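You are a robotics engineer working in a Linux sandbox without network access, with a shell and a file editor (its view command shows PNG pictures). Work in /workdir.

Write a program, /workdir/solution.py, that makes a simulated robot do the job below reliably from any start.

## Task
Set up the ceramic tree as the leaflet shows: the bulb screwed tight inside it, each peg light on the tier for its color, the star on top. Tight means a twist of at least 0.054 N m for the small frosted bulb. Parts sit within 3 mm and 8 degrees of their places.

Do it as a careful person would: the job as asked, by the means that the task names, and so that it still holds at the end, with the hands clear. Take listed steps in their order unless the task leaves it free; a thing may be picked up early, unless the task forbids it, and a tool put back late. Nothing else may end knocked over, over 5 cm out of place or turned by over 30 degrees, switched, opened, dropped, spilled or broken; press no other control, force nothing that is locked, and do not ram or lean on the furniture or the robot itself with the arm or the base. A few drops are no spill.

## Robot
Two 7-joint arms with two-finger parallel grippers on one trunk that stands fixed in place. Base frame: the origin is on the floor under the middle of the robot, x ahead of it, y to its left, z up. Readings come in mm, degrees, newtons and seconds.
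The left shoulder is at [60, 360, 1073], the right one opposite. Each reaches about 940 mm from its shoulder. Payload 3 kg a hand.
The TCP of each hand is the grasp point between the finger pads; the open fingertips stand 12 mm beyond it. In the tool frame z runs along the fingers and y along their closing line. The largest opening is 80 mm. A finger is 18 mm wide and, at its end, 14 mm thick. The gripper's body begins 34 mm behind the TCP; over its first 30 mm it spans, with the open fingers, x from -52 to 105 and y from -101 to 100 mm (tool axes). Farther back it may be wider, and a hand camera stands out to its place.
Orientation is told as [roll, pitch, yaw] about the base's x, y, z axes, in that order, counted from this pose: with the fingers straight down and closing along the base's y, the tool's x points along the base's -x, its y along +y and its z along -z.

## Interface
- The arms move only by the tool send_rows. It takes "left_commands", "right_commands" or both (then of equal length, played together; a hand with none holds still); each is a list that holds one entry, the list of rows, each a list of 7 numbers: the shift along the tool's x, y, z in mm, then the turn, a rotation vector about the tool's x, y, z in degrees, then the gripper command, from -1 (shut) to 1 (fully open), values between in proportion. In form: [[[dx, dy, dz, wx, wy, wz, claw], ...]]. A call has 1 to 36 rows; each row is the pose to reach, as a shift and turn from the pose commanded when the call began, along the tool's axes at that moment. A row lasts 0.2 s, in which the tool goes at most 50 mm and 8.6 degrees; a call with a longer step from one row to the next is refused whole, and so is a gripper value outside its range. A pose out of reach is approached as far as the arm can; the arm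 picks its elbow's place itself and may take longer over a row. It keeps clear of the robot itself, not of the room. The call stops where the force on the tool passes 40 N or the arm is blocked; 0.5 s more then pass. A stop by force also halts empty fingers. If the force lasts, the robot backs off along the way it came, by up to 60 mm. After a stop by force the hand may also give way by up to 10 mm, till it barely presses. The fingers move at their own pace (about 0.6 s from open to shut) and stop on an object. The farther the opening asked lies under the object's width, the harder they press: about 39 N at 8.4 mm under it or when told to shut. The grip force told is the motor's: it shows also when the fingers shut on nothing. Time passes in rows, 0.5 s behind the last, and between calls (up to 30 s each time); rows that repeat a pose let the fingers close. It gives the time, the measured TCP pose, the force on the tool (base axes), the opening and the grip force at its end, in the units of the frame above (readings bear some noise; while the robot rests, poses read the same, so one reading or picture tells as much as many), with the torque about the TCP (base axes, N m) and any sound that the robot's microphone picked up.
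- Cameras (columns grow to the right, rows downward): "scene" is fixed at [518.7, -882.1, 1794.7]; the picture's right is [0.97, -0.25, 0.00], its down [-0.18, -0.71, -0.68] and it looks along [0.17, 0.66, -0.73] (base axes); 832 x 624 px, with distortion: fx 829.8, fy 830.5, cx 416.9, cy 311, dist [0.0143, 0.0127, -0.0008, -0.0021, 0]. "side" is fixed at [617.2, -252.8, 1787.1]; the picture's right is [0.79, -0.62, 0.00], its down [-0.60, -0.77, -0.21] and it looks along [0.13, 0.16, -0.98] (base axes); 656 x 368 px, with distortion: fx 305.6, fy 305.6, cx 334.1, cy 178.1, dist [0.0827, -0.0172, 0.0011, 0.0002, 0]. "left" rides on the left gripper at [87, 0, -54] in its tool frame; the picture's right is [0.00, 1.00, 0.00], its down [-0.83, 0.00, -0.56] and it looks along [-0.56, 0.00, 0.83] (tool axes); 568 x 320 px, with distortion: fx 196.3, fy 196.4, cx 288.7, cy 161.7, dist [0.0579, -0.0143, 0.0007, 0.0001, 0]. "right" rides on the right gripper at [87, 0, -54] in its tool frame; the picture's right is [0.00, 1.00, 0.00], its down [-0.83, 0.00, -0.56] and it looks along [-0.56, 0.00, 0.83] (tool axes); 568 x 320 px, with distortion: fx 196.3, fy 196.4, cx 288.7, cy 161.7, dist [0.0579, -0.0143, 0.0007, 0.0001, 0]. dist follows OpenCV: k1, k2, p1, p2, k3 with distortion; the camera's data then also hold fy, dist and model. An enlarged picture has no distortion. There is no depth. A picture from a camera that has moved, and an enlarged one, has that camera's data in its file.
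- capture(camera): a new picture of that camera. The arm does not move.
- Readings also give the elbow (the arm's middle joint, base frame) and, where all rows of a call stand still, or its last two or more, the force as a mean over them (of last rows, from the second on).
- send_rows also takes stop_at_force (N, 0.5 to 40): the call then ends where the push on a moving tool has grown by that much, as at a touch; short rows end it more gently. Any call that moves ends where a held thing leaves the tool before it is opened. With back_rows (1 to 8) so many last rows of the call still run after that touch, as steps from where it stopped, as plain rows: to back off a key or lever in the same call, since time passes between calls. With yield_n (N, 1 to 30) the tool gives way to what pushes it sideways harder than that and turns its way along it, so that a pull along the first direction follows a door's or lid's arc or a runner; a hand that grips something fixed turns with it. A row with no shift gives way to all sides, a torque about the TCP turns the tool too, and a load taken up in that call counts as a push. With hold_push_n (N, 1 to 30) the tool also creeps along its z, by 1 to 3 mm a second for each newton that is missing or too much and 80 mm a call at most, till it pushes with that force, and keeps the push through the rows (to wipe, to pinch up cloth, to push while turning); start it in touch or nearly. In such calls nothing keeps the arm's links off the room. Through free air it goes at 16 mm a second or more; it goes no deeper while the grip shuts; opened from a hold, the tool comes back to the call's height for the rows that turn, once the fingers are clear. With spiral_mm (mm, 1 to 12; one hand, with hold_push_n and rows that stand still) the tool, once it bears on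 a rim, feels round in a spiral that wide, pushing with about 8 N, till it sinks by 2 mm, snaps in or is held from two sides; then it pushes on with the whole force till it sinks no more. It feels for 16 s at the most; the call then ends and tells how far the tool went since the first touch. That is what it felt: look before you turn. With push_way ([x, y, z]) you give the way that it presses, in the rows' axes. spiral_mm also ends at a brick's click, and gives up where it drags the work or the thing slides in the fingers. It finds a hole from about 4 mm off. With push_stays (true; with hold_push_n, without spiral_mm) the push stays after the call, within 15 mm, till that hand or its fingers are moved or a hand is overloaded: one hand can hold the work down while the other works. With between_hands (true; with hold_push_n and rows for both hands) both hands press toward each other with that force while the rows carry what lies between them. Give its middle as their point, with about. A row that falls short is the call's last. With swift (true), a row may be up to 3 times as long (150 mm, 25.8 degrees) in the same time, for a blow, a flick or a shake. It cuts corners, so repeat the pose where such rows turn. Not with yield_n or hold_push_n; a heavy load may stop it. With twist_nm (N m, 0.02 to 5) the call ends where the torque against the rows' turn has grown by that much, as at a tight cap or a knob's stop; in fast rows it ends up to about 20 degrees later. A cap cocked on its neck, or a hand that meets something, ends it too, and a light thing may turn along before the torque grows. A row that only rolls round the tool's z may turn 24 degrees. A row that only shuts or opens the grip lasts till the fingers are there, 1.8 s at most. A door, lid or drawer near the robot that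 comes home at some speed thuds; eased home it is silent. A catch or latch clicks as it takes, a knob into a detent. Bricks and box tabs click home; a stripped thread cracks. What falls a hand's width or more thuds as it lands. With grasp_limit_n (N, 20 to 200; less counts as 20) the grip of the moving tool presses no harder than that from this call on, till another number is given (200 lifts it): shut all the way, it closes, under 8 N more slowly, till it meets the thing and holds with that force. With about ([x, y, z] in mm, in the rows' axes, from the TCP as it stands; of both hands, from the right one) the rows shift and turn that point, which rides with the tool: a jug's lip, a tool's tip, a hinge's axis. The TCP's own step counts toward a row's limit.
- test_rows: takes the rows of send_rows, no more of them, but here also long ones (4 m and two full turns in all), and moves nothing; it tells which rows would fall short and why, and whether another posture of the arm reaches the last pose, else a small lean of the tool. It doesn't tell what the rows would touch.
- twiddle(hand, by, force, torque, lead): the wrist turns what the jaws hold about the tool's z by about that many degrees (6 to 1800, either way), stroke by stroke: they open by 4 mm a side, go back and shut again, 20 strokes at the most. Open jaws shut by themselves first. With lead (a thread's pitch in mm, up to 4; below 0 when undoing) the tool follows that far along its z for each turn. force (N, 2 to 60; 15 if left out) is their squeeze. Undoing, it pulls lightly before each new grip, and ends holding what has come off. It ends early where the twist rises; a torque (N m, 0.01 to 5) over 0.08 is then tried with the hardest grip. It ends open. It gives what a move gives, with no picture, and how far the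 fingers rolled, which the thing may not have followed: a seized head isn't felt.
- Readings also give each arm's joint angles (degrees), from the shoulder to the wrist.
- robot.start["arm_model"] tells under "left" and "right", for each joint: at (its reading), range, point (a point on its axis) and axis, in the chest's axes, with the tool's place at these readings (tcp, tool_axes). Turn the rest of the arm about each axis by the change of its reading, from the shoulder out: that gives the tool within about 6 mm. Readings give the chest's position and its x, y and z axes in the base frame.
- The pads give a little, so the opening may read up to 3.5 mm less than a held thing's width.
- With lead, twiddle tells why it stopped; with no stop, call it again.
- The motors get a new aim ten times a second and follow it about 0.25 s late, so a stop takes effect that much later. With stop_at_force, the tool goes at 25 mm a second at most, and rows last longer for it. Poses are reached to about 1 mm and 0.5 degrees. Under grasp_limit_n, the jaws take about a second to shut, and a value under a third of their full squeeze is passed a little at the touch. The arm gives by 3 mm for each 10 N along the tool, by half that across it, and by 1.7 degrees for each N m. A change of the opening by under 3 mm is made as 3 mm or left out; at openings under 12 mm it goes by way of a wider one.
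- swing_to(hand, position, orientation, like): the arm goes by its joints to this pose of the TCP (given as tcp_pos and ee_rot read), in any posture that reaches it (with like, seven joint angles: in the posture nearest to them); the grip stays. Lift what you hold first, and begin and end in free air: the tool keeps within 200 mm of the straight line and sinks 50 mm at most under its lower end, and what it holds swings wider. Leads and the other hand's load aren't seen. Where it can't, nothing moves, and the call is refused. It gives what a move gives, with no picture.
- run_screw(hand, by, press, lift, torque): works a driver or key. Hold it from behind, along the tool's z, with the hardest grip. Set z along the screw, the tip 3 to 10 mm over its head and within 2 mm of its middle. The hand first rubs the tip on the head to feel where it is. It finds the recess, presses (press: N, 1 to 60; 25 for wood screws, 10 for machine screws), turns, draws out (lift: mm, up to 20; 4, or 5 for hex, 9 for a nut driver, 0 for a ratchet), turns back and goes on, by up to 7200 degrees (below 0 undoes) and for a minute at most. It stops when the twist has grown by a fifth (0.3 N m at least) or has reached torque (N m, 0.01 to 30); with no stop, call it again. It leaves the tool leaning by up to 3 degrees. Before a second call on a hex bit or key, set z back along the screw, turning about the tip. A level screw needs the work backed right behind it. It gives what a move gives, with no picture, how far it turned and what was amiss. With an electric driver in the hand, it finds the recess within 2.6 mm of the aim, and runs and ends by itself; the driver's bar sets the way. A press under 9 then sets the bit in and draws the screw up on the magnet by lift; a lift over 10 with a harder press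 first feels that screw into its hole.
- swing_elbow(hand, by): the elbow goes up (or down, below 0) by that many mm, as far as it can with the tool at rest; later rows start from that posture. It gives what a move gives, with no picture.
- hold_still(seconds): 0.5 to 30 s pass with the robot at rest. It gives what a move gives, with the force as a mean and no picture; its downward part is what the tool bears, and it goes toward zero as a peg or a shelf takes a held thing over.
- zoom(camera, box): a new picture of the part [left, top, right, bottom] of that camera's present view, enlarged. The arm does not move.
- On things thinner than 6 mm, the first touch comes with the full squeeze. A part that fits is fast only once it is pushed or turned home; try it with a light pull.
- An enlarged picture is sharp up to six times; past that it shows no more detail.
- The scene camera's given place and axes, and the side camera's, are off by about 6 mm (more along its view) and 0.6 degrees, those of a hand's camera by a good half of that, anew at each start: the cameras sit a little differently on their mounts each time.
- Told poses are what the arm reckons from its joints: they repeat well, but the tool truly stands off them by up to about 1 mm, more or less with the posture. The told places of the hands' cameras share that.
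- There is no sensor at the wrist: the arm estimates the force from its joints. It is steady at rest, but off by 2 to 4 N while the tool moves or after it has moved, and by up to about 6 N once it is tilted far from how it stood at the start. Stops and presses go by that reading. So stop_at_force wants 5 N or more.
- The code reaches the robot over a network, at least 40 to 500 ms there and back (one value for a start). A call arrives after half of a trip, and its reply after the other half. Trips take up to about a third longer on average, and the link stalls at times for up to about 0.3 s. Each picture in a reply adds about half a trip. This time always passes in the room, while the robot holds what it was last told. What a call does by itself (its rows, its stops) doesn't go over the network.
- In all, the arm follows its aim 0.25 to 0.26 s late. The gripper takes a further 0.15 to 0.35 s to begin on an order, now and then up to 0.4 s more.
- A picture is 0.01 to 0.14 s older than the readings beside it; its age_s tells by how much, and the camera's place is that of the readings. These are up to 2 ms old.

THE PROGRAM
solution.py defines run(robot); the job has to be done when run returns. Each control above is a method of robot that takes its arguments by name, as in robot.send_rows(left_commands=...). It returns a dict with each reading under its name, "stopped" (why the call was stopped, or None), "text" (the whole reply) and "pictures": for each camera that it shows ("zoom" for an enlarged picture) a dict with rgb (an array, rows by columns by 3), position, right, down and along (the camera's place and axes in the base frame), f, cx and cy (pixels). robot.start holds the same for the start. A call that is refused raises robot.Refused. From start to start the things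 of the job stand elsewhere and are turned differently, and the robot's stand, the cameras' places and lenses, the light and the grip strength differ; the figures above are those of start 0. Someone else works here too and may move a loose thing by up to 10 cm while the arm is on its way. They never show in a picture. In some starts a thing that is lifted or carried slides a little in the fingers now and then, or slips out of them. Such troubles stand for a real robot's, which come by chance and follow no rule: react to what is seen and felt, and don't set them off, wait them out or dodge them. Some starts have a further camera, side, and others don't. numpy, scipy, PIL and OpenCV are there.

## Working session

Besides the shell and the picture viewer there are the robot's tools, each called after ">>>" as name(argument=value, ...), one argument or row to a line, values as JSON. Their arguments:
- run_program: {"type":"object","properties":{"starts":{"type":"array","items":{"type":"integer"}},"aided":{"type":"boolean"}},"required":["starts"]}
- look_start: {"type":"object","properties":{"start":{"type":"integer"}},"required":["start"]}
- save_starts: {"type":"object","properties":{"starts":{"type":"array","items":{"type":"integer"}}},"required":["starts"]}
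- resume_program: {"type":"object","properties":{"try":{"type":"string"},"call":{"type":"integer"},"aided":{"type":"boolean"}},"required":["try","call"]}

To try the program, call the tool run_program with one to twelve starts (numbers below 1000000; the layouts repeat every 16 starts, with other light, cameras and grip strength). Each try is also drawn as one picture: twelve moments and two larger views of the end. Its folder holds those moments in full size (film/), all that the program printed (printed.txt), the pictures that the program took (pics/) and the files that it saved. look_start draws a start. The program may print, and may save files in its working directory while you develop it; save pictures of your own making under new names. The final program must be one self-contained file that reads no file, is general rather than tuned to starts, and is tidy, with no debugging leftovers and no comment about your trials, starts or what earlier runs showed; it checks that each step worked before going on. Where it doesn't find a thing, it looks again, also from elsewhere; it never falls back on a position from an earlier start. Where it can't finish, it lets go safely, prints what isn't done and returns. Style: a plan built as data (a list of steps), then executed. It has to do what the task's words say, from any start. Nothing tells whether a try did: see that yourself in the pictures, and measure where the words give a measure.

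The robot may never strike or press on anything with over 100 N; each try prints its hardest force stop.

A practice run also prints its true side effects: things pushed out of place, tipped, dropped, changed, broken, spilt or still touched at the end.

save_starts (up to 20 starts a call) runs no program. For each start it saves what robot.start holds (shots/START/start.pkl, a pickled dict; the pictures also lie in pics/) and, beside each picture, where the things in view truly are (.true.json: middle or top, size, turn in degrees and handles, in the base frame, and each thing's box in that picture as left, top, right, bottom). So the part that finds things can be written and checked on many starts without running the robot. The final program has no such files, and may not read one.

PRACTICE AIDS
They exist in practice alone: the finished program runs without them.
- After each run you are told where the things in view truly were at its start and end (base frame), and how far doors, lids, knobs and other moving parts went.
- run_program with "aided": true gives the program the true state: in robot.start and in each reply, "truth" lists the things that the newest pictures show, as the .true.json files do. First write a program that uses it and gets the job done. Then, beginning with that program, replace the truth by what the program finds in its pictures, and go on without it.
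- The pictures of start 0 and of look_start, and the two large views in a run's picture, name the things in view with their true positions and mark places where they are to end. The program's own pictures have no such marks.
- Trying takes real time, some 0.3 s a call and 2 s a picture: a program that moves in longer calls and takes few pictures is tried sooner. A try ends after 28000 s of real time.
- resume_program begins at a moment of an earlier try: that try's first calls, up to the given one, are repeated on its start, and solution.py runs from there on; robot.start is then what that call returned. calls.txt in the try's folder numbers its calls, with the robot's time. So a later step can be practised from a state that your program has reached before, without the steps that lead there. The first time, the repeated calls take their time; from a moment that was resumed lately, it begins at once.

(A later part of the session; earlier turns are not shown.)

View /workdir/tmp/m.png

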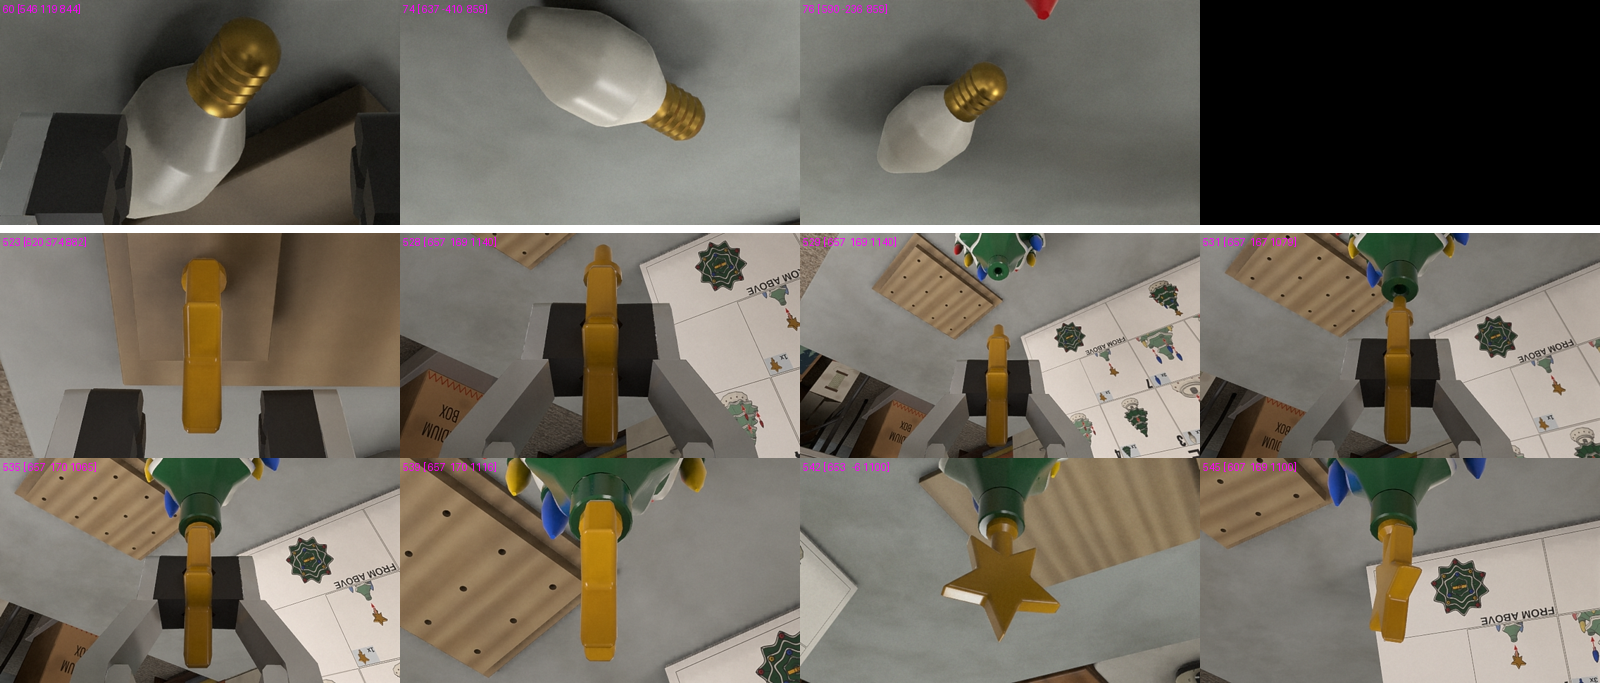

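>>> run_program(
  starts=[3024,3025,3026,3029,3030,3031,3033,3012,3013,3017,3020,3023],
  aided=true,
)

```text
start 3024: the program ran to its end; ended at 1251 s after 656 calls; force stops 0; side effects: none; picture: runs/030_start3024/film.png
truly, at the start (base frame, mm): white tree stand middle [854.0, 13.0, 774.0], turned 37.0 degrees; green ceramic tree middle [774.0, 255.0, 857.0], turned -95.0 degrees; red peg light middle [592.0, -281.0, 769.0], turned 43.0 degrees; red peg light middle [748.0, -351.0, 769.0], turned -145.0 degrees; red peg light middle [851.0, -75.0, 756.0], turned -147.0 degrees; red peg light middle [719.0, -204.0, 780.0], turned 178.0 degrees; red peg light middle [840.0, -322.0, 769.0], turned 21.0 degrees; yellow peg light middle [587.0, -190.0, 769.0], turned 150.0 degrees; yellow peg light middle [769.0, -206.0, 780.0], turned 178.0 degrees; yellow peg light middle [681.0, -65.0, 769.0], turned -172.0 degrees; yellow peg light middle [717.0, -254.0, 780.0], turned 178.0 degrees; blue peg light middle [661.0, -21.0, 769.0], turned 113.0 degrees; blue peg light middle [573.0, -105.0, 756.0], turned -122.0 degrees; blue peg light middle [767.0, -256.0, 780.0], turned 178.0 degrees; gold tree star middle [622.0, 222.0, 791.0], turned -95.0 degrees; small frosted bulb middle [637.0, 363.0, 770.0], turned 170.0 degrees
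truly, at the end (base frame, mm): white tree stand middle [672.0, 53.0, 774.0], turned -75.0 degrees; green ceramic tree middle [674.0, 54.0, 882.0], turned 135.0 degrees; red peg light middle [743.0, 18.0, 830.0], turned -90.0 degrees; red peg light middle [728.0, 108.0, 830.0], turned 64.0 degrees; red peg light middle [661.0, -24.0, 830.0], turned 109.0 degrees; red peg light middle [638.0, 122.0, 830.0], turned 78.0 degrees; red peg light middle [596.0, 41.0, 830.0], turned -52.0 degrees; yellow peg light middle [673.0, -5.0, 876.0], turned -89.0 degrees; yellow peg light middle [673.0, 111.0, 876.0], turned -31.0 degrees; yellow peg light middle [731.0, 53.0, 876.0], turned -46.0 degrees; yellow peg light middle [615.0, 53.0, 876.0], turned 88.0 degrees; blue peg light middle [635.0, 63.0, 920.0], turned -22.0 degrees; blue peg light middle [683.0, 15.0, 920.0], turned -115.0 degrees; blue peg light middle [701.0, 81.0, 920.0], turned 49.0 degrees; gold tree star middle [673.0, 53.0, 999.0], turned -44.0 degrees; small frosted bulb middle [672.0, 53.0, 811.0], turned -125.0 degrees
Could not look closely at the parts that lie: the blue part is not where it was.
Could not look closely at the parts that lie: the bulb part is not where it was.
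Could not set the blue pegs into their tier: the blue part slipped out of the fingers.
The tree is set up.

start 3025: the program ran to its end; ended at 988 s after 539 calls; force stops 0; side effects: none; picture: runs/030_start3025/film.png
truly, at the start (base frame, mm): white tree stand middle [822.0, -43.0, 774.0], turned -84.0 degrees; green ceramic tree middle [735.0, 166.0, 857.0], turned 4.0 degrees; red peg light middle [617.0, -314.0, 769.0], turned -92.0 degrees; red peg light middle [649.0, -37.0, 769.0], turned -86.0 degrees; red peg light middle [571.0, -127.0, 769.0], turned 128.0 degrees; red peg light middle [725.0, -220.0, 780.0], turned 180.0 degrees; red peg light middle [741.0, -367.0, 769.0], turned -122.0 degrees; yellow peg light middle [617.0, -218.0, 769.0], turned -130.0 degrees; yellow peg light middle [775.0, -220.0, 780.0], turned 180.0 degrees; yellow peg light middle [836.0, -315.0, 769.0], turned 54.0 degrees; yellow peg light middle [725.0, -270.0, 780.0], turned 180.0 degrees; blue peg light middle [644.0, -8.0, 769.0], turned 164.0 degrees; blue peg light middle [658.0, -91.0, 769.0], turned 94.0 degrees; blue peg light middle [775.0, -270.0, 780.0], turned 180.0 degrees; gold tree star middle [601.0, 177.0, 791.0], turned -92.0 degrees; small frosted bulb middle [612.0, 344.0, 762.0], turned 52.0 degrees
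truly, at the end (base frame, mm): white tree stand middle [638.0, 21.0, 774.0], turned -103.0 degrees; green ceramic tree middle [639.0, 21.0, 882.0], turned 43.0 degrees; red peg light middle [709.0, 55.0, 830.0], turned 9.0 degrees; red peg light middle [628.0, 99.0, 830.0], turned -75.0 degrees; red peg light middle [691.0, -35.0, 830.0], turned -176.0 degrees; red peg light middle [600.0, -47.0, 830.0], turned -100.0 degrees; red peg light middle [561.0, 36.0, 830.0], turned -149.0 degrees; yellow peg light middle [636.0, -36.0, 876.0], turned -6.0 degrees; yellow peg light middle [640.0, 79.0, 876.0], turned 0.0 degrees; yellow peg light middle [580.0, 23.0, 876.0], turned -36.0 degrees; yellow peg light middle [696.0, 20.0, 876.0], turned -47.0 degrees; blue peg light middle [650.0, 59.0, 920.0], turned -32.0 degrees; blue peg light middle [600.0, 13.0, 920.0], turned 32.0 degrees; blue peg light middle [665.0, -7.0, 920.0], turned -156.0 degrees; gold tree star middle [638.0, 22.0, 999.0], turned -137.0 degrees; small frosted bulb middle [638.0, 21.0, 811.0], turned -165.0 degrees
Could not set the red pegs into their tier: the red part slipped out of the fingers.
The tree is set up.

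start 3026: the program ran to its end; ended at 1224 s after 552 calls; force stops 0; side effects: none; picture: runs/030_start3026/film.png
truly, at the start (base frame, mm): white tree stand middle [873.0, 47.0, 774.0], turned -17.0 degrees; green ceramic tree middle [745.0, 285.0, 857.0], turned -78.0 degrees; red peg light middle [836.0, -261.0, 769.0], turned 83.0 degrees; red peg light middle [764.0, -17.0, 769.0], turned -102.0 degrees; red peg light middle [577.0, -229.0, 769.0], turned 66.0 degrees; red peg light middle [746.0, -169.0, 780.0], turned -179.0 degrees; red peg light middle [616.0, 2.0, 769.0], turned -13.0 degrees; yellow peg light middle [616.0, -153.0, 769.0], turned 53.0 degrees; yellow peg light middle [796.0, -168.0, 780.0], turned -179.0 degrees; yellow peg light middle [663.0, -55.0, 756.0], turned 6.0 degrees; yellow peg light middle [747.0, -219.0, 780.0], turned -179.0 degrees; blue peg light middle [598.0, -82.0, 769.0], turned 178.0 degrees; blue peg light middle [600.0, 117.0, 769.0], turned -108.0 degrees; blue peg light middle [797.0, -218.0, 780.0], turned -179.0 degrees; gold tree star middle [627.0, 238.0, 791.0], turned -84.0 degrees; small frosted bulb middle [569.0, 187.0, 761.0], turned -118.0 degrees
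truly, at the end (base frame, mm): white tree stand middle [751.0, 93.0, 774.0], turned 13.0 degrees; green ceramic tree middle [751.0, 94.0, 882.0], turned -137.0 degrees; red peg light middle [828.0, 78.0, 830.0], turned -176.0 degrees; red peg light middle [681.0, 60.0, 830.0], turned -138.0 degrees; red peg light middle [790.0, 161.0, 830.0], turned 12.0 degrees; red peg light middle [761.0, 16.0, 830.0], turned -4.0 degrees; red peg light middle [699.0, 150.0, 830.0], turned -47.0 degrees; yellow peg light middle [750.0, 35.0, 876.0], turned 169.0 degrees; yellow peg light middle [809.0, 91.0, 876.0], turned -79.0 degrees; yellow peg light middle [754.0, 151.0, 876.0], turned 113.0 degrees; yellow peg light middle [694.0, 96.0, 876.0], turned 110.0 degrees; blue peg light middle [790.0, 102.0, 920.0], turned 103.0 degrees; blue peg light middle [725.0, 122.0, 920.0], turned 160.0 degrees; blue peg light middle [740.0, 56.0, 920.0], turned -166.0 degrees; gold tree star middle [752.0, 93.0, 999.0], turned -137.0 degrees; small frosted bulb middle [751.0, 93.0, 811.0], turned 176.0 degrees
Could not set the red pegs into their tier: the red part slipped out of the fingers.
The tree is set up.

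start 3029: the program ran to its end; ended at 1160 s after 523 calls; force stops 1, the hardest at 40 N; side effects: none; picture: runs/030_start3029/film.png
truly, at the start (base frame, mm): white tree stand middle [820.0, 116.0, 774.0], turned 165.0 degrees; green ceramic tree middle [781.0, 360.0, 857.0], turned 3.0 degrees; red peg light middle [872.0, -47.0, 769.0], turned -28.0 degrees; red peg light middle [886.0, -77.0, 769.0], turned 19.0 degrees; red peg light middle [614.0, -217.0, 769.0], turned 109.0 degrees; red peg light middle [725.0, -120.0, 780.0], turned 180.0 degrees; red peg light middle [623.0, 143.0, 769.0], turned 80.0 degrees; yellow peg light middle [667.0, 69.0, 769.0], turned -135.0 degrees; yellow peg light middle [775.0, -120.0, 780.0], turned 180.0 degrees; yellow peg light middle [580.0, -113.0, 769.0], turned -132.0 degrees; yellow peg light middle [725.0, -170.0, 780.0], turned 180.0 degrees; blue peg light middle [692.0, -223.0, 769.0], turned -127.0 degrees; blue peg light middle [620.0, 76.0, 769.0], turned 33.0 degrees; blue peg light middle [775.0, -170.0, 780.0], turned 180.0 degrees; gold tree star middle [668.0, 319.0, 791.0], turned -86.0 degrees; small frosted bulb middle [769.0, 240.0, 761.0], turned 45.0 degrees
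truly, at the end (base frame, mm): white tree stand middle [762.0, 133.0, 774.0], turned 135.0 degrees; green ceramic tree middle [763.0, 133.0, 882.0], turned 165.0 degrees; red peg light middle [702.0, 84.0, 830.0], turned 85.0 degrees; red peg light middle [697.0, 175.0, 830.0], turned -40.0 degrees; red peg light middle [790.0, 59.0, 830.0], turned -87.0 degrees; red peg light middle [783.0, 208.0, 830.0], turned -1.0 degrees; red peg light middle [840.0, 136.0, 830.0], turned -98.0 degrees; yellow peg light middle [712.0, 103.0, 876.0], turned -120.0 degrees; yellow peg light middle [734.0, 182.0, 876.0], turned 149.0 degrees; yellow peg light middle [791.0, 82.0, 876.0], turned -116.0 degrees; yellow peg light middle [812.0, 161.0, 876.0], turned 89.0 degrees; blue peg light middle [772.0, 170.0, 920.0], turned -173.0 degrees; blue peg light middle [725.0, 122.0, 920.0], turned 33.0 degrees; blue peg light middle [790.0, 105.0, 920.0], turned -134.0 degrees; gold tree star middle [763.0, 132.0, 999.0], turned -15.0 degrees; small frosted bulb middle [762.0, 133.0, 811.0], turned -139.0 degrees
Could not set the stand within reach: the fingers missed the bulb part.
The tree is set up.

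start 3030: the program ran to its end; ended at 1054 s after 492 calls; force stops 0; side effects: none; picture: runs/030_start3030/film.png
truly, at the start (base frame, mm): white tree stand middle [849.0, 17.0, 774.0], turned -70.0 degrees; green ceramic tree middle [778.0, 242.0, 857.0], turned -87.0 degrees; red peg light middle [632.0, -313.0, 769.0], turned -105.0 degrees; red peg light middle [759.0, -93.0, 769.0], turned 140.0 degrees; red peg light middle [624.0, -212.0, 769.0], turned -135.0 degrees; red peg light middle [725.0, -220.0, 780.0], turned 180.0 degrees; red peg light middle [630.0, 76.0, 769.0], turned 151.0 degrees; yellow peg light middle [623.0, -91.0, 769.0], turned 144.0 degrees; yellow peg light middle [775.0, -220.0, 780.0], turned 180.0 degrees; yellow peg light middle [710.0, -76.0, 769.0], turned 58.0 degrees; yellow peg light middle [725.0, -270.0, 780.0], turned 180.0 degrees; blue peg light middle [735.0, 93.0, 769.0], turned -127.0 degrees; blue peg light middle [819.0, -324.0, 769.0], turned -49.0 degrees; blue peg light middle [775.0, -270.0, 780.0], turned 180.0 degrees; gold tree star middle [631.0, 190.0, 791.0], turned -87.0 degrees; small frosted bulb middle [571.0, 323.0, 761.0], turned -174.0 degrees
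truly, at the end (base frame, mm): white tree stand middle [753.0, 31.0, 774.0], turned -90.0 degrees; green ceramic tree middle [754.0, 32.0, 882.0], turned 119.0 degrees; red peg light middle [721.0, -40.0, 830.0], turned -113.0 degrees; red peg light middle [738.0, 108.0, 830.0], turned 16.0 degrees; red peg light middle [676.0, 40.0, 830.0], turned -134.0 degrees; red peg light middle [821.0, 70.0, 830.0], turned 59.0 degrees; red peg light middle [811.0, -21.0, 830.0], turned 3.0 degrees; yellow peg light middle [738.0, -24.0, 876.0], turned 114.0 degrees; yellow peg light middle [769.0, 87.0, 876.0], turned 15.0 degrees; yellow peg light middle [698.0, 47.0, 876.0], turned 11.0 degrees; yellow peg light middle [809.0, 16.0, 876.0], turned 28.0 degrees; blue peg light middle [788.0, 51.0, 920.0], turned 21.0 degrees; blue peg light middle [720.0, 51.0, 920.0], turned -139.0 degrees; blue peg light middle [753.0, -8.0, 920.0], turned 177.0 degrees; gold tree star middle [753.0, 31.0, 999.0], turned -61.0 degrees; small frosted bulb middle [753.0, 31.0, 811.0], turned -77.0 degrees
The tree is set up.

start 3031: the program ran to its end; ended at 994 s after 435 calls; force stops 0; side effects: none; picture: runs/030_start3031/film.png
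truly, at the start (base frame, mm): white tree stand middle [862.0, 96.0, 774.0], turned -39.0 degrees; green ceramic tree middle [782.0, 361.0, 857.0], turned -46.0 degrees; red peg light middle [590.0, 137.0, 769.0], turned -94.0 degrees; red peg light middle [627.0, -213.0, 769.0], turned -98.0 degrees; red peg light middle [679.0, -16.0, 769.0], turned 18.0 degrees; red peg light middle [725.0, -120.0, 780.0], turned 180.0 degrees; red peg light middle [793.0, -253.0, 769.0], turned -158.0 degrees; yellow peg light middle [618.0, -159.0, 769.0], turned 0.0 degrees; yellow peg light middle [775.0, -120.0, 780.0], turned 180.0 degrees; yellow peg light middle [632.0, 145.0, 769.0], turned 14.0 degrees; yellow peg light middle [725.0, -170.0, 780.0], turned 180.0 degrees; blue peg light middle [584.0, -203.0, 769.0], turned 71.0 degrees; blue peg light middle [562.0, 107.0, 769.0], turned 24.0 degrees; blue peg light middle [775.0, -170.0, 780.0], turned 180.0 degrees; gold tree star middle [627.0, 320.0, 791.0], turned -99.0 degrees; small frosted bulb middle [707.0, 73.0, 761.0], turned 98.0 degrees
truly, at the end (base frame, mm): white tree stand middle [734.0, 88.0, 774.0], turned -110.0 degrees; green ceramic tree middle [735.0, 88.0, 882.0], turned 128.0 degrees; red peg light middle [795.0, 136.0, 830.0], turned 109.0 degrees; red peg light middle [714.0, 12.0, 830.0], turned 20.0 degrees; red peg light middle [707.0, 160.0, 830.0], turned -126.0 degrees; red peg light middle [800.0, 44.0, 830.0], turned -3.0 degrees; red peg light middle [656.0, 83.0, 830.0], turned 128.0 degrees; yellow peg light middle [728.0, 29.0, 876.0], turned 24.0 degrees; yellow peg light middle [677.0, 94.0, 876.0], turned 97.0 degrees; yellow peg light middle [792.0, 80.0, 876.0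], turned -97.0 degrees; yellow peg light middle [741.0, 144.0, 876.0], turned 113.0 degrees; blue peg light middle [765.0, 111.0, 920.0], turned 69.0 degrees; blue peg light middle [740.0, 48.0, 920.0], turned 63.0 degrees; blue peg light middle [698.0, 102.0, 920.0], turned 158.0 degrees; gold tree star middle [735.0, 87.0, 999.0], turned -52.0 degrees; small frosted bulb middle [734.0, 88.0, 811.0], turned 37.0 degrees
The tree is set up.

start 3033: the program ran to its end; ended at 1169 s after 621 calls; force stops 0; side effects: none; picture: runs/030_start3033/film.png
truly, at the start (base frame, mm): white tree stand middle [865.0, -87.0, 774.0], turned -93.0 degrees; green ceramic tree middle [781.0, 161.0, 857.0], turned 84.0 degrees; red peg light middle [746.0, -202.0, 769.0], turned -140.0 degrees; red peg light middle [758.0, -204.0, 756.0], turned -13.0 degrees; red peg light middle [623.0, -375.0, 769.0], turned 60.0 degrees; red peg light middle [725.0, -320.0, 780.0], turned 180.0 degrees; red peg light middle [610.0, -201.0, 769.0], turned 60.0 degrees; yellow peg light middle [682.0, -54.0, 769.0], turned 110.0 degrees; yellow peg light middle [775.0, -320.0, 780.0], turned 180.0 degrees; yellow peg light middle [644.0, -118.0, 769.0], turned -42.0 degrees; yellow peg light middle [725.0, -370.0, 780.0], turned 180.0 degrees; blue peg light middle [760.0, -20.0, 769.0], turned 69.0 degrees; blue peg light middle [558.0, -156.0, 769.0], turned -35.0 degrees; blue peg light middle [775.0, -370.0, 780.0], turned 180.0 degrees; gold tree star middle [664.0, 131.0, 791.0], turned -97.0 degrees; small frosted bulb middle [685.0, 346.0, 761.0], turned -108.0 degrees
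truly, at the end (base frame, mm): white tree stand middle [634.0, -9.0, 774.0], turned -90.0 degrees; green ceramic tree middle [633.0, -9.0, 882.0], turned -179.0 degrees; red peg light middle [558.0, 12.0, 830.0], turned -135.0 degrees; red peg light middle [588.0, -74.0, 830.0], turned -65.0 degrees; red peg light middle [680.0, -72.0, 830.0], turned -141.0 degrees; red peg light middle [631.0, 68.0, 830.0], turned -28.0 degrees; red peg light middle [706.0, 16.0, 830.0], turned -170.0 degrees; yellow peg light middle [673.0, 32.0, 876.0], turned -85.0 degrees; yellow peg light middle [674.0, -50.0, 876.0], turned -14.0 degrees; yellow peg light middle [591.0, 30.0, 876.0], turned -174.0 degrees; yellow peg light middle [593.0, -52.0, 876.0], turned 136.0 degrees; blue peg light middle [599.0, -30.0, 920.0], turned -35.0 degrees; blue peg light middle [632.0, 28.0, 920.0], turned 147.0 degrees; blue peg light middle [667.0, -29.0, 920.0], turned -147.0 degrees; gold tree star middle [632.0, -10.0, 999.0], turned 2.0 degrees; small frosted bulb middle [634.0, -9.0, 811.0], turned 138.0 degrees
Could not set the red pegs into their tier: the red part is not where it was.
Could not set the red pegs into their tier: there is no room to set the red part down as it is held.
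The tree is set up.

start 3012: the program ran to its end; ended at 1139 s after 521 calls; force stops 0; side effects: none; picture: runs/030_start3012/film.png
truly, at the start (base frame, mm): white tree stand middle [859.0, -18.0, 774.0], turned 38.0 degrees; green ceramic tree middle [750.0, 214.0, 857.0], turned -96.0 degrees; red peg light middle [559.0, 12.0, 769.0], turned -152.0 degrees; red peg light middle [809.0, -326.0, 769.0], turned -18.0 degrees; red peg light middle [927.0, -136.0, 769.0], turned -62.0 degrees; red peg light middle [725.0, -220.0, 780.0], turned 180.0 degrees; red peg light middle [754.0, -368.0, 769.0], turned 53.0 degrees; yellow peg light middle [740.0, -64.0, 769.0], turned -132.0 degrees; yellow peg light middle [775.0, -220.0, 780.0], turned 180.0 degrees; yellow peg light middle [783.0, -365.0, 769.0], turned 122.0 degrees; yellow peg light middle [725.0, -270.0, 780.0], turned -180.0 degrees; blue peg light middle [621.0, -225.0, 769.0], turned -63.0 degrees; blue peg light middle [599.0, -266.0, 769.0], turned 178.0 degrees; blue peg light middle [775.0, -270.0, 780.0], turned -180.0 degrees; gold tree star middle [597.0, 183.0, 791.0], turned -96.0 degrees; small frosted bulb middle [559.0, 317.0, 761.0], turned -135.0 degrees
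truly, at the end (base frame, mm): white tree stand middle [668.0, 23.0, 774.0], turned -56.0 degrees; green ceramic tree middle [667.0, 24.0, 882.0], turned -85.0 degrees; red peg light middle [590.0, 17.0, 830.0], turned -118.0 degrees; red peg light middle [651.0, -52.0, 830.0], turned -23.0 degrees; red peg light middle [727.0, 75.0, 830.0], turned -164.0 degrees; red peg light middle [735.0, -16.0, 830.0], turned -98.0 degrees; red peg light middle [637.0, 96.0, 830.0], turned -66.0 degrees; yellow peg light middle [705.0, 68.0, 876.0], turned -15.0 degrees; yellow peg light middle [712.0, -13.0, 876.0], turned -25.0 degrees; yellow peg light middle [631.0, -21.0, 876.0], turned 68.0 degrees; yellow peg light middle [624.0, 61.0, 876.0], turned 36.0 degrees; blue peg light middle [685.0, 59.0, 920.0], turned -133.0 degrees; blue peg light middle [629.0, 21.0, 920.0], turned 108.0 degrees; blue peg light middle [690.0, -8.0, 920.0], turned 170.0 degrees; gold tree star middle [668.0, 24.0, 999.0], turned -86.0 degrees; small frosted bulb middle [668.0, 23.0, 811.0], turned -111.0 degrees
Could not set the stand within reach: the stand part did not go all the way down.
The tree is set up.

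start 3013: the program ran to its end; ended at 949 s after 484 calls; force stops 0; side effects: none; picture: runs/030_start3013/film.png
truly, at the start (base frame, mm): white tree stand middle [820.0, 116.0, 774.0], turned 165.0 degrees; green ceramic tree middle [781.0, 360.0, 857.0], turned 3.0 degrees; red peg light middle [872.0, -47.0, 769.0], turned -28.0 degrees; red peg light middle [886.0, -77.0, 769.0], turned 19.0 degrees; red peg light middle [614.0, -217.0, 769.0], turned 109.0 degrees; red peg light middle [725.0, -120.0, 780.0], turned 180.0 degrees; red peg light middle [623.0, 143.0, 769.0], turned 80.0 degrees; yellow peg light middle [667.0, 69.0, 769.0], turned -135.0 degrees; yellow peg light middle [775.0, -120.0, 780.0], turned 180.0 degrees; yellow peg light middle [580.0, -113.0, 769.0], turned -132.0 degrees; yellow peg light middle [725.0, -170.0, 780.0], turned 180.0 degrees; blue peg light middle [692.0, -223.0, 769.0], turned -127.0 degrees; blue peg light middle [620.0, 76.0, 769.0], turned 33.0 degrees; blue peg light middle [775.0, -170.0, 780.0], turned 180.0 degrees; gold tree star middle [668.0, 319.0, 791.0], turned -86.0 degrees; small frosted bulb middle [769.0, 240.0, 761.0], turned 45.0 degrees
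truly, at the end (base frame, mm): white tree stand middle [774.0, 113.0, 774.0], turned 118.0 degrees; green ceramic tree middle [774.0, 114.0, 882.0], turned 177.0 degrees; red peg light middle [725.0, 52.0, 830.0], turned 82.0 degrees; red peg light middle [701.0, 140.0, 830.0], turned -40.0 degrees; red peg light middle [817.0, 47.0, 830.0], turned -74.0 degrees; red peg light middle [778.0, 191.0, 830.0], turned -7.0 degrees; red peg light middle [850.0, 133.0, 830.0], turned -116.0 degrees; yellow peg light middle [735.0, 155.0, 876.0], turned 178.0 degrees; yellow peg light middle [731.0, 74.0, 876.0], turned 138.0 degrees; yellow peg light middle [813.0, 70.0, 876.0], turned -90.0 degrees; yellow peg light middle [817.0, 152.0, 876.0], turned 100.0 degrees; blue peg light middle [776.0, 151.0, 920.0], turned -159.0 degrees; blue peg light middle [739.0, 95.0, 920.0], turned 103.0 degrees; blue peg light middle [807.0, 92.0, 920.0], turned -101.0 degrees; gold tree star middle [774.0, 112.0, 999.0], turned -3.0 degrees; small frosted bulb middle [774.0, 113.0, 811.0], turned -96.0 degrees
The tree is set up.

start 3017: the program ran to its end; ended at 1352 s after 602 calls; force stops 0; side effects: none; picture: runs/030_start3017/film.png
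truly, at the start (base frame, mm): white tree stand middle [865.0, -87.0, 774.0], turned -93.0 degrees; green ceramic tree middle [781.0, 162.0, 857.0], turned 84.0 degrees; red peg light middle [746.0, -202.0, 769.0], turned -140.0 degrees; red peg light middle [759.0, -204.0, 756.0], turned -13.0 degrees; red peg light middle [623.0, -375.0, 769.0], turned 60.0 degrees; red peg light middle [725.0, -320.0, 780.0], turned 180.0 degrees; red peg light middle [610.0, -201.0, 769.0], turned 60.0 degrees; yellow peg light middle [682.0, -54.0, 769.0], turned 110.0 degrees; yellow peg light middle [775.0, -320.0, 780.0], turned 180.0 degrees; yellow peg light middle [644.0, -118.0, 769.0], turned -42.0 degrees; yellow peg light middle [725.0, -370.0, 780.0], turned -180.0 degrees; blue peg light middle [760.0, -20.0, 769.0], turned 69.0 degrees; blue peg light middle [558.0, -156.0, 769.0], turned -35.0 degrees; blue peg light middle [775.0, -370.0, 780.0], turned -180.0 degrees; gold tree star middle [664.0, 131.0, 791.0], turned -97.0 degrees; small frosted bulb middle [684.0, 347.0, 761.0], turned -108.0 degrees
truly, at the end (base frame, mm): white tree stand middle [633.0, -8.0, 774.0], turned -119.0 degrees; green ceramic tree middle [635.0, -9.0, 882.0], turned 64.0 degrees; red peg light middle [690.0, -228.0, 756.0], turned -80.0 degrees; red peg light middle [598.0, 61.0, 830.0], turned -157.0 degrees; red peg light middle [557.0, -22.0, 830.0], turned 94.0 degrees; red peg light middle [704.0, -42.0, 830.0], turned -145.0 degrees; red peg light middle [623.0, -85.0, 830.0], turned 73.0 degrees; yellow peg light middle [703.0, -159.0, 769.0], turned 161.0 degrees; yellow peg light middle [775.0, -320.0, 780.0], turned -180.0 degrees; yellow peg light middle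 [644.0, -118.0, 769.0], turned -42.0 degrees; yellow peg light middle [725.0, -370.0, 780.0], turned -180.0 degrees; blue peg light middle [761.0, -141.0, 769.0], turned 114.0 degrees; blue peg light middle [558.0, -156.0, 769.0], turned -35.0 degrees; blue peg light middle [775.0, -370.0, 780.0], turned -180.0 degrees; gold tree star middle [664.0, 131.0, 791.0], turned -97.0 degrees; small frosted bulb middle [633.0, -8.0, 811.0], turned 125.0 degrees
Could not set the stand within reach: the fingers missed the red part.
Could not set the stand within reach: the fingers missed the red part.
Could not set the red pegs into their tier: the red part can't be picked up.
Could not set the red pegs into their tier: the red part can't be picked up.
Could not set the red pegs into their tier: the red part can't be picked up.
Could not set the red pegs into their tier: the red part can't be picked up.
Could not set the red pegs into their tier: the red part can't be picked up.
Could not set the red pegs into their tier: the red part can't be picked up.
Could not set the red pegs into their tier: the red part can't be picked up.
Could not set the red pegs into their tier: the red part can't be picked up.
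Could not set the red pegs into their tier: the red part can't be picked up.
Could not set the red pegs into their tier: the red part can't be picked up.
Not done: set the red pegs into their tier; set the yellow pegs into their tier; set the blue pegs into their tier; set the star on top; look the tree over.

start 3020: the program ran to its end; ended at 505 s after 230 calls; force stops 0; side effects: none; picture: runs/030_start3020/film.png
truly, at the start (base frame, mm): white tree stand middle [829.0, 50.0, 774.0], turned -72.0 degrees; green ceramic tree middle [751.0, 294.0, 857.0], turned -112.0 degrees; red peg light middle [656.0, -67.0, 769.0], turned -98.0 degrees; red peg light middle [639.0, 77.0, 769.0], turned -30.0 degrees; red peg light middle [586.0, -156.0, 769.0], turned 67.0 degrees; red peg light middle [725.0, -170.0, 780.0], turned 180.0 degrees; red peg light middle [675.0, 101.0, 769.0], turned 8.0 degrees; yellow peg light middle [561.0, -126.0, 769.0], turned -128.0 degrees; yellow peg light middle [775.0, -170.0, 780.0], turned 180.0 degrees; yellow peg light middle [669.0, 28.0, 769.0], turned 88.0 degrees; yellow peg light middle [725.0, -220.0, 780.0], turned -180.0 degrees; blue peg light middle [676.0, -13.0, 769.0], turned -37.0 degrees; blue peg light middle [617.0, -78.0, 769.0], turned 139.0 degrees; blue peg light middle [775.0, -220.0, 780.0], turned -180.0 degrees; gold tree star middle [619.0, 298.0, 791.0], turned -110.0 degrees; small frosted bulb middle [593.0, 427.0, 761.0], turned 162.0 degrees
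truly, at the end (base frame, mm): white tree stand middle [888.0, 71.0, 774.0], turned -69.0 degrees; green ceramic tree middle [751.0, 294.0, 857.0], turned -112.0 degrees; red peg light middle [656.0, -67.0, 769.0], turned -98.0 degrees; red peg light middle [639.0, 77.0, 769.0], turned -30.0 degrees; red peg light middle [586.0, -156.0, 769.0], turned 67.0 degrees; red peg light middle [725.0, -170.0, 780.0], turned 180.0 degrees; red peg light middle [675.0, 101.0, 769.0], turned 8.0 degrees; yellow peg light middle [561.0, -126.0, 769.0], turned -128.0 degrees; yellow peg light middle [775.0, -170.0, 780.0], turned 180.0 degrees; yellow peg light middle [669.0, 28.0, 769.0], turned 88.0 degrees; yellow peg light middle [725.0, -220.0, 780.0], turned -180.0 degrees; blue peg light middle [676.0, -13.0, 769.0], turned -37.0 degrees; blue peg light middle [617.0, -78.0, 769.0], turned 139.0 degrees; blue peg light middle [775.0, -220.0, 780.0], turned -180.0 degrees; gold tree star middle [619.0, 298.0, 791.0], turned -110.0 degrees; small frosted bulb middle [593.0, 427.0, 761.0], turned 162.0 degrees
Could not set the stand within reach: the fingers missed the stand part.
Could not set the stand within reach: the stand can't be moved.
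Could not set the stand within reach: there is no room for the stand.
Could not set the stand within reach: there is no room for the stand.
Could not set the stand within reach: there is no room for the stand.
Could not set the stand within reach: there is no room for the stand.
Could not set the stand within reach: there is no room for the stand.
Could not set the stand within reach: there is no room for the stand.
Could not set the stand within reach: there is no room for the stand.
Could not set the stand within reach: there is no room for the stand.
Not done: set the bulb into the socket; screw the bulb tight; set the tree on the stand; set the red pegs into their tier; set the yellow pegs into their tier; set the blue pegs into their tier; set the star on top; look the tree over.

start 3023: the program ran to its end; ended at 1144 s after 628 calls; force stops 0; side effects: none; picture: runs/030_start3023/film.png
truly, at the start (base frame, mm): white tree stand middle [863.0, 14.0, 774.0], turned 144.0 degrees; green ceramic tree middle [763.0, 254.0, 857.0], turned -83.0 degrees; red peg light middle [579.0, 75.0, 769.0], turned -168.0 degrees; red peg light middle [740.0, 49.0, 769.0], turned 25.0 degrees; red peg light middle [672.0, -93.0, 769.0], turned 73.0 degrees; red peg light middle [725.0, -220.0, 780.0], turned 180.0 degrees; red peg light middle [640.0, -78.0, 756.0], turned -152.0 degrees; yellow peg light middle [706.0, 40.0, 769.0], turned 6.0 degrees; yellow peg light middle [775.0, -220.0, 780.0], turned 180.0 degrees; yellow peg light middle [679.0, -57.0, 769.0], turned -83.0 degrees; yellow peg light middle [725.0, -270.0, 780.0], turned 180.0 degrees; blue peg light middle [651.0, -56.0, 769.0], turned -47.0 degrees; blue peg light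 middle [776.0, -118.0, 769.0], turned -57.0 degrees; blue peg light middle [775.0, -270.0, 780.0], turned 180.0 degrees; gold tree star middle [621.0, 193.0, 791.0], turned -83.0 degrees; small frosted bulb middle [567.0, 237.0, 761.0], turned 156.0 degrees
truly, at the end (base frame, mm): white tree stand middle [731.0, 40.0, 774.0], turned 114.0 degrees; green ceramic tree middle [729.0, 41.0, 882.0], turned -126.0 degrees; red peg light middle [753.0, 115.0, 830.0], turned 157.0 degrees; red peg light middle [667.0, -6.0, 830.0], turned -12.0 degrees; red peg light middle [666.0, 86.0, 830.0], turned -8.0 degrees; red peg light middle [808.0, 41.0, 830.0], turned -83.0 degrees; red peg light middle [755.0, -33.0, 830.0], turned 114.0 degrees; yellow peg light middle [787.0, 50.0, 876.0], turned 91.0 degrees; yellow peg light middle [740.0, -16.0, 876.0], turned -66.0 degrees; yellow peg light middle [720.0, 98.0, 876.0], turned 151.0 degrees; yellow peg light middle [673.0, 31.0, 876.0], turned 107.0 degrees; blue peg light middle [765.0, 57.0, 920.0], turned -158.0 degrees; blue peg light middle [698.0, 63.0, 920.0], turned -168.0 degrees; blue peg light middle [726.0, 2.0, 920.0], turned 147.0 degrees; gold tree star middle [730.0, 41.0, 999.0], turned -126.0 degrees; small frosted bulb middle [731.0, 40.0, 811.0], turned -129.0 degrees
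Could not set the star on top: the star part does not go into its hole.
The tree is set up.
```

```bash
cd /workdir && grep -E "MOVE|TROUBLE|WORLD|SLIDE|IDENTIFY|REPLAN|boards" runs/030_start3020/dbg.txt | cut -c1-230 | head -14; grep -A3 -m3 IDENTIFY runs/030_start3020/dbg.txt | cut -c1-120; echo; grep -E "MOVE|TROUBLE|WORLD|SLIDE|REPLAN" runs/030_start3017/dbg.txt | cut -c1-190 | sed -E 's/run:.*:[0-9]+ //' | head -40
```

```text
[  23   36.1] IDENTIFY True 16 table 750.1087762527137 11s
[  23   36.1]       boards [(array([740.6, 299.2]), 160, array([144.3, 109.6])), (array([ 747.7, -170.2]), 180, array([110.,  85.]))]
[  29   53.1] MOVE left stand park up [828.4  49.3 800.1] [ -0.  -22.  -12.3] -> [770.1  80.  800.1] [  0. -22. -15.] cost 0.26 skew 0.0 w 22
[  32   61.0]   WORLD white tree stand [829.  50. 774.] -> [886.  80. 774.] tcp dist 86
[  36   66.6]   WORLD white tree stand [886.  80. 774.] -> [887.  70. 774.] tcp dist 64
[  36   66.6] TROUBLE run:2240 | bring_stand:2087 | transfer:2000 | pick:1889 the fingers missed the stand part
[  52   93.8] IDENTIFY True 16 table 750.1087762527137 3s
[  52   93.8]       boards [(array([741. , 299.4]), 160, array([144.3, 109.6])), (array([ 747.7, -170.2]), 180, array([110.,  85.]))]
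[  57  109.0] TROUBLE run:2240 | bring_stand:2090 the stand can't be moved
[  73  137.4] IDENTIFY True 16 table 750.1087762527137 3s
[  73  137.4]       boards [(array([741.7, 299. ]), 160, array([144.3, 109.6])), (array([ 747.7, -170.2]), 180, array([110.,  85.]))]
[  78  152.7] TROUBLE run:2240 | bring_stand:2079 | choose_site:1594 there is no room for the stand
[  94  185.4] IDENTIFY True 16 table 750.1087762527137 3s
[  94  185.4]       boards [(array([742., 299.]), 160, array([144.3, 109.6])), (array([ 748.7, -170.2]), 180, array([110.,  85.]))]
[  23   36.1] IDENTIFY True 16 table 750.1087762527137 11s
[  23   36.1]       boards [(array([740.6, 299.2]), 160, array([144.3, 109.6])), (array([ 747.7, -170.2]), 180, array([1
[  23   36.1]       stand [828.4  49.3 791.1] tilt 0 
[  23   36.1]       tree [751.6 292.1 837.7] tilt 0 
--
[  52   93.8] IDENTIFY True 16 table 750.1087762527137 3s
[  52   93.8]       boards [(array([741. , 299.4]), 160, array([144.3, 109.6])), (array([ 747.7, -170.2]), 180, array([1
[  52   93.8]       stand [886.9  70.6 791.1] tilt 0 
[  52   93.8]       tree [752.3 292.4 837.7] tilt 0 
--
[  73  137.4] IDENTIFY True 16 table 750.1087762527137 3s
[  73  137.4]       boards [(array([741.7, 299. ]), 160, array([144.3, 109.6])), (array([ 747.7, -170.2]), 180, array([1
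[  73  137.4]       stand [886.4  70.2 791.1] tilt 0 
[  73  137.4]       tree [752.3 291.6 839.1] tilt 0 

[  35   67.2] MOVE right yellow park up [684.8 -61.8 775.4] [  0. -26. 105.] -> [ 706.1 -163.5  775.4] [  0. -26. 150.] cost 0.24 skew 0.0 w 11.6
[  51  101.6] MOVE left bulb park lying [687.6 345.9 763.4] [  0.    0.  -18.4] -> [600.  420.  763.4] [  0.   -0.4 -15. ] cost 1.91 skew 0 w 22
[  70  143.9] MOVE right red park lying [ 759.9 -195.   762.8] [ 0.   0.  34.6] -> [ 762.7 -470.   762.3] [ 0.   2.5 75. ] cost 7.40 skew 45 w 11.6
[  76  157.8]   WORLD red peg light [ 746. -202.  769.] -> [ 694. -224.  756.] tcp dist 74
[  76  157.8]   WORLD red peg light [ 759. -204.  756.] -> [ 715. -193.  756.] tcp dist 47
[  76  157.8] TROUBLE the fingers missed the red part
[ 122  252.8] MOVE right red park lying [ 684.6 -219.7  764.2] [ 0.   0.  89.6] -> [ 604.5 -452.1  763.8] [ 0.  -6.4 60. ] cost 7.25 skew 60 w 11.6
[ 128  271.2]   WORLD red peg light [ 694. -224.  756.] -> [ 690. -228.  756.] tcp dist 12
[ 128  271.2] TROUBLE the fingers missed the red part
[ 175  368.1] MOVE right blue park up [755.7 -25.9 775.7] [ -0. -20.  45.] -> [ 760.  -147.   775.7] [  0. -20.  90.] cost 0.43 skew 0.0 w 11.6
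[ 189  394.7] MOVE right stand park up [866.4 -87.4 799.3] [  0.  -30.   42.4] -> [630.  -10.  799.3] [  0. -30.  75.] cost 0.65 skew 0.0 w 22
[ 197  420.8]   SLIDE stand tool axes [ 3.4 -0.   5.6] base [ 0.  -0.2 -6.6] tilt 0
[ 206  434.9] MOVE left bulb seat lying [600.  420.8 765.5] [ -0.   45.4 -15.1] -> [629.1  -5.4 822.8] [ -0.  -45.  -74.4] cost 1.38 skew 0.0 w 22
[ 219  459.0]   SLIDE bulb tool axes [ 2.5 -0.   1.6] base [-0.2  0.6 -2.9] tilt 1
[ 228  470.2] MOVE left bulb park up [629.8  -9.8 827.1] [  0.   0. -15.] -> [629.8  -9.8 827.1] [  0.   0. -15.] cost 0.12 skew 0.0 w 22
[ 234  541.6]   WORLD small frosted bulb [630. -11. 818.] -> [627. -10. 811.] tcp dist 7
[ 239  559.7]   WORLD white tree stand [627. -10. 774.] -> [632.  -8. 774.] tcp dist 42
[ 239  559.7]   WORLD small frosted bulb [627. -10. 811.] -> [632.  -8. 811.] tcp dist 7
[ 249  585.7] MOVE left tree seat up [779.8 162.5 955.1] [ -0.2   0.1 -66. ] -> [631.8  -6.8 979.8] [  0.    0.  -88.6] cost 0.03 skew 0.0 w 18
[ 266  620.0] MOVE right red seat up [ 609.  -208.   775.9] [  0. -26.  75.] -> [617.9 -89.4 837.8] [  0.2 -26.2  86.6] cost 0.29 skew 0.0 w 11.6
[ 286  647.4] MOVE right red seat up [ 726.5 -327.   787. ] [  0. -26. 105.] -> [706.7 -47.5 837. ] [ -0.2 -26.3 137.8] cost 1.10 skew 0.0 w 11.6
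[ 307  675.8] MOVE right red seat up [ 617.6 -371.6  776. ] [  0. -26. -30.] -> [547.4 -17.8 838.3] [  0.1 -25.7   0.7] cost 0.82 skew 0.0 w 11.6
[ 327  708.6] MOVE right red seat lying [ 716.1 -193.8  765.3] [ -0.   27.4 -31.7] -> [590.3  65.8 831.9] [  0.2 -60.2 -19.3] cost 4.10 skew 0.0 w 11.6
[ 344  744.2]   WORLD green ceramic tree [636.  -9. 883.] -> [633.  -4. 884.] tcp dist 96
[ 346  745.7]   WORLD green ceramic tree [633.  -4. 884.] -> [636. -10. 883.] tcp dist 98
[ 357  760.9]   WORLD green ceramic tree [636. -10. 883.] -> [632.  -4. 884.] tcp dist 96
[ 359  762.7]   WORLD green ceramic tree [632.  -4. 884.] -> [635.  -9. 882.] tcp dist 96
[ 372  779.6]   WORLD green ceramic tree [634.  -6. 884.] -> [637. -11. 883.] tcp dist 97
[ 379  788.9]   SLIDE red tool axes [-2.6 -0.4  1.8] base [ 2.6 -1.3  1.3] tilt 4
[ 388  800.5] TROUBLE the red part can't be picked up
[ 409  856.6] TROUBLE the red part can't be picked up
[ 430  908.7] TROUBLE the red part can't be picked up
[ 451  961.4] TROUBLE the red part can't be picked up
[ 473 1015.7] TROUBLE the red part can't be picked up
[ 494 1067.5] TROUBLE the red part can't be picked up
[ 515 1120.6] TROUBLE the red part can't be picked up
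[ 536 1174.0] TROUBLE the red part can't be picked up
[ 557 1229.0] TROUBLE the red part can't be picked up
[ 579 1288.0] TROUBLE the red part can't be picked up
```

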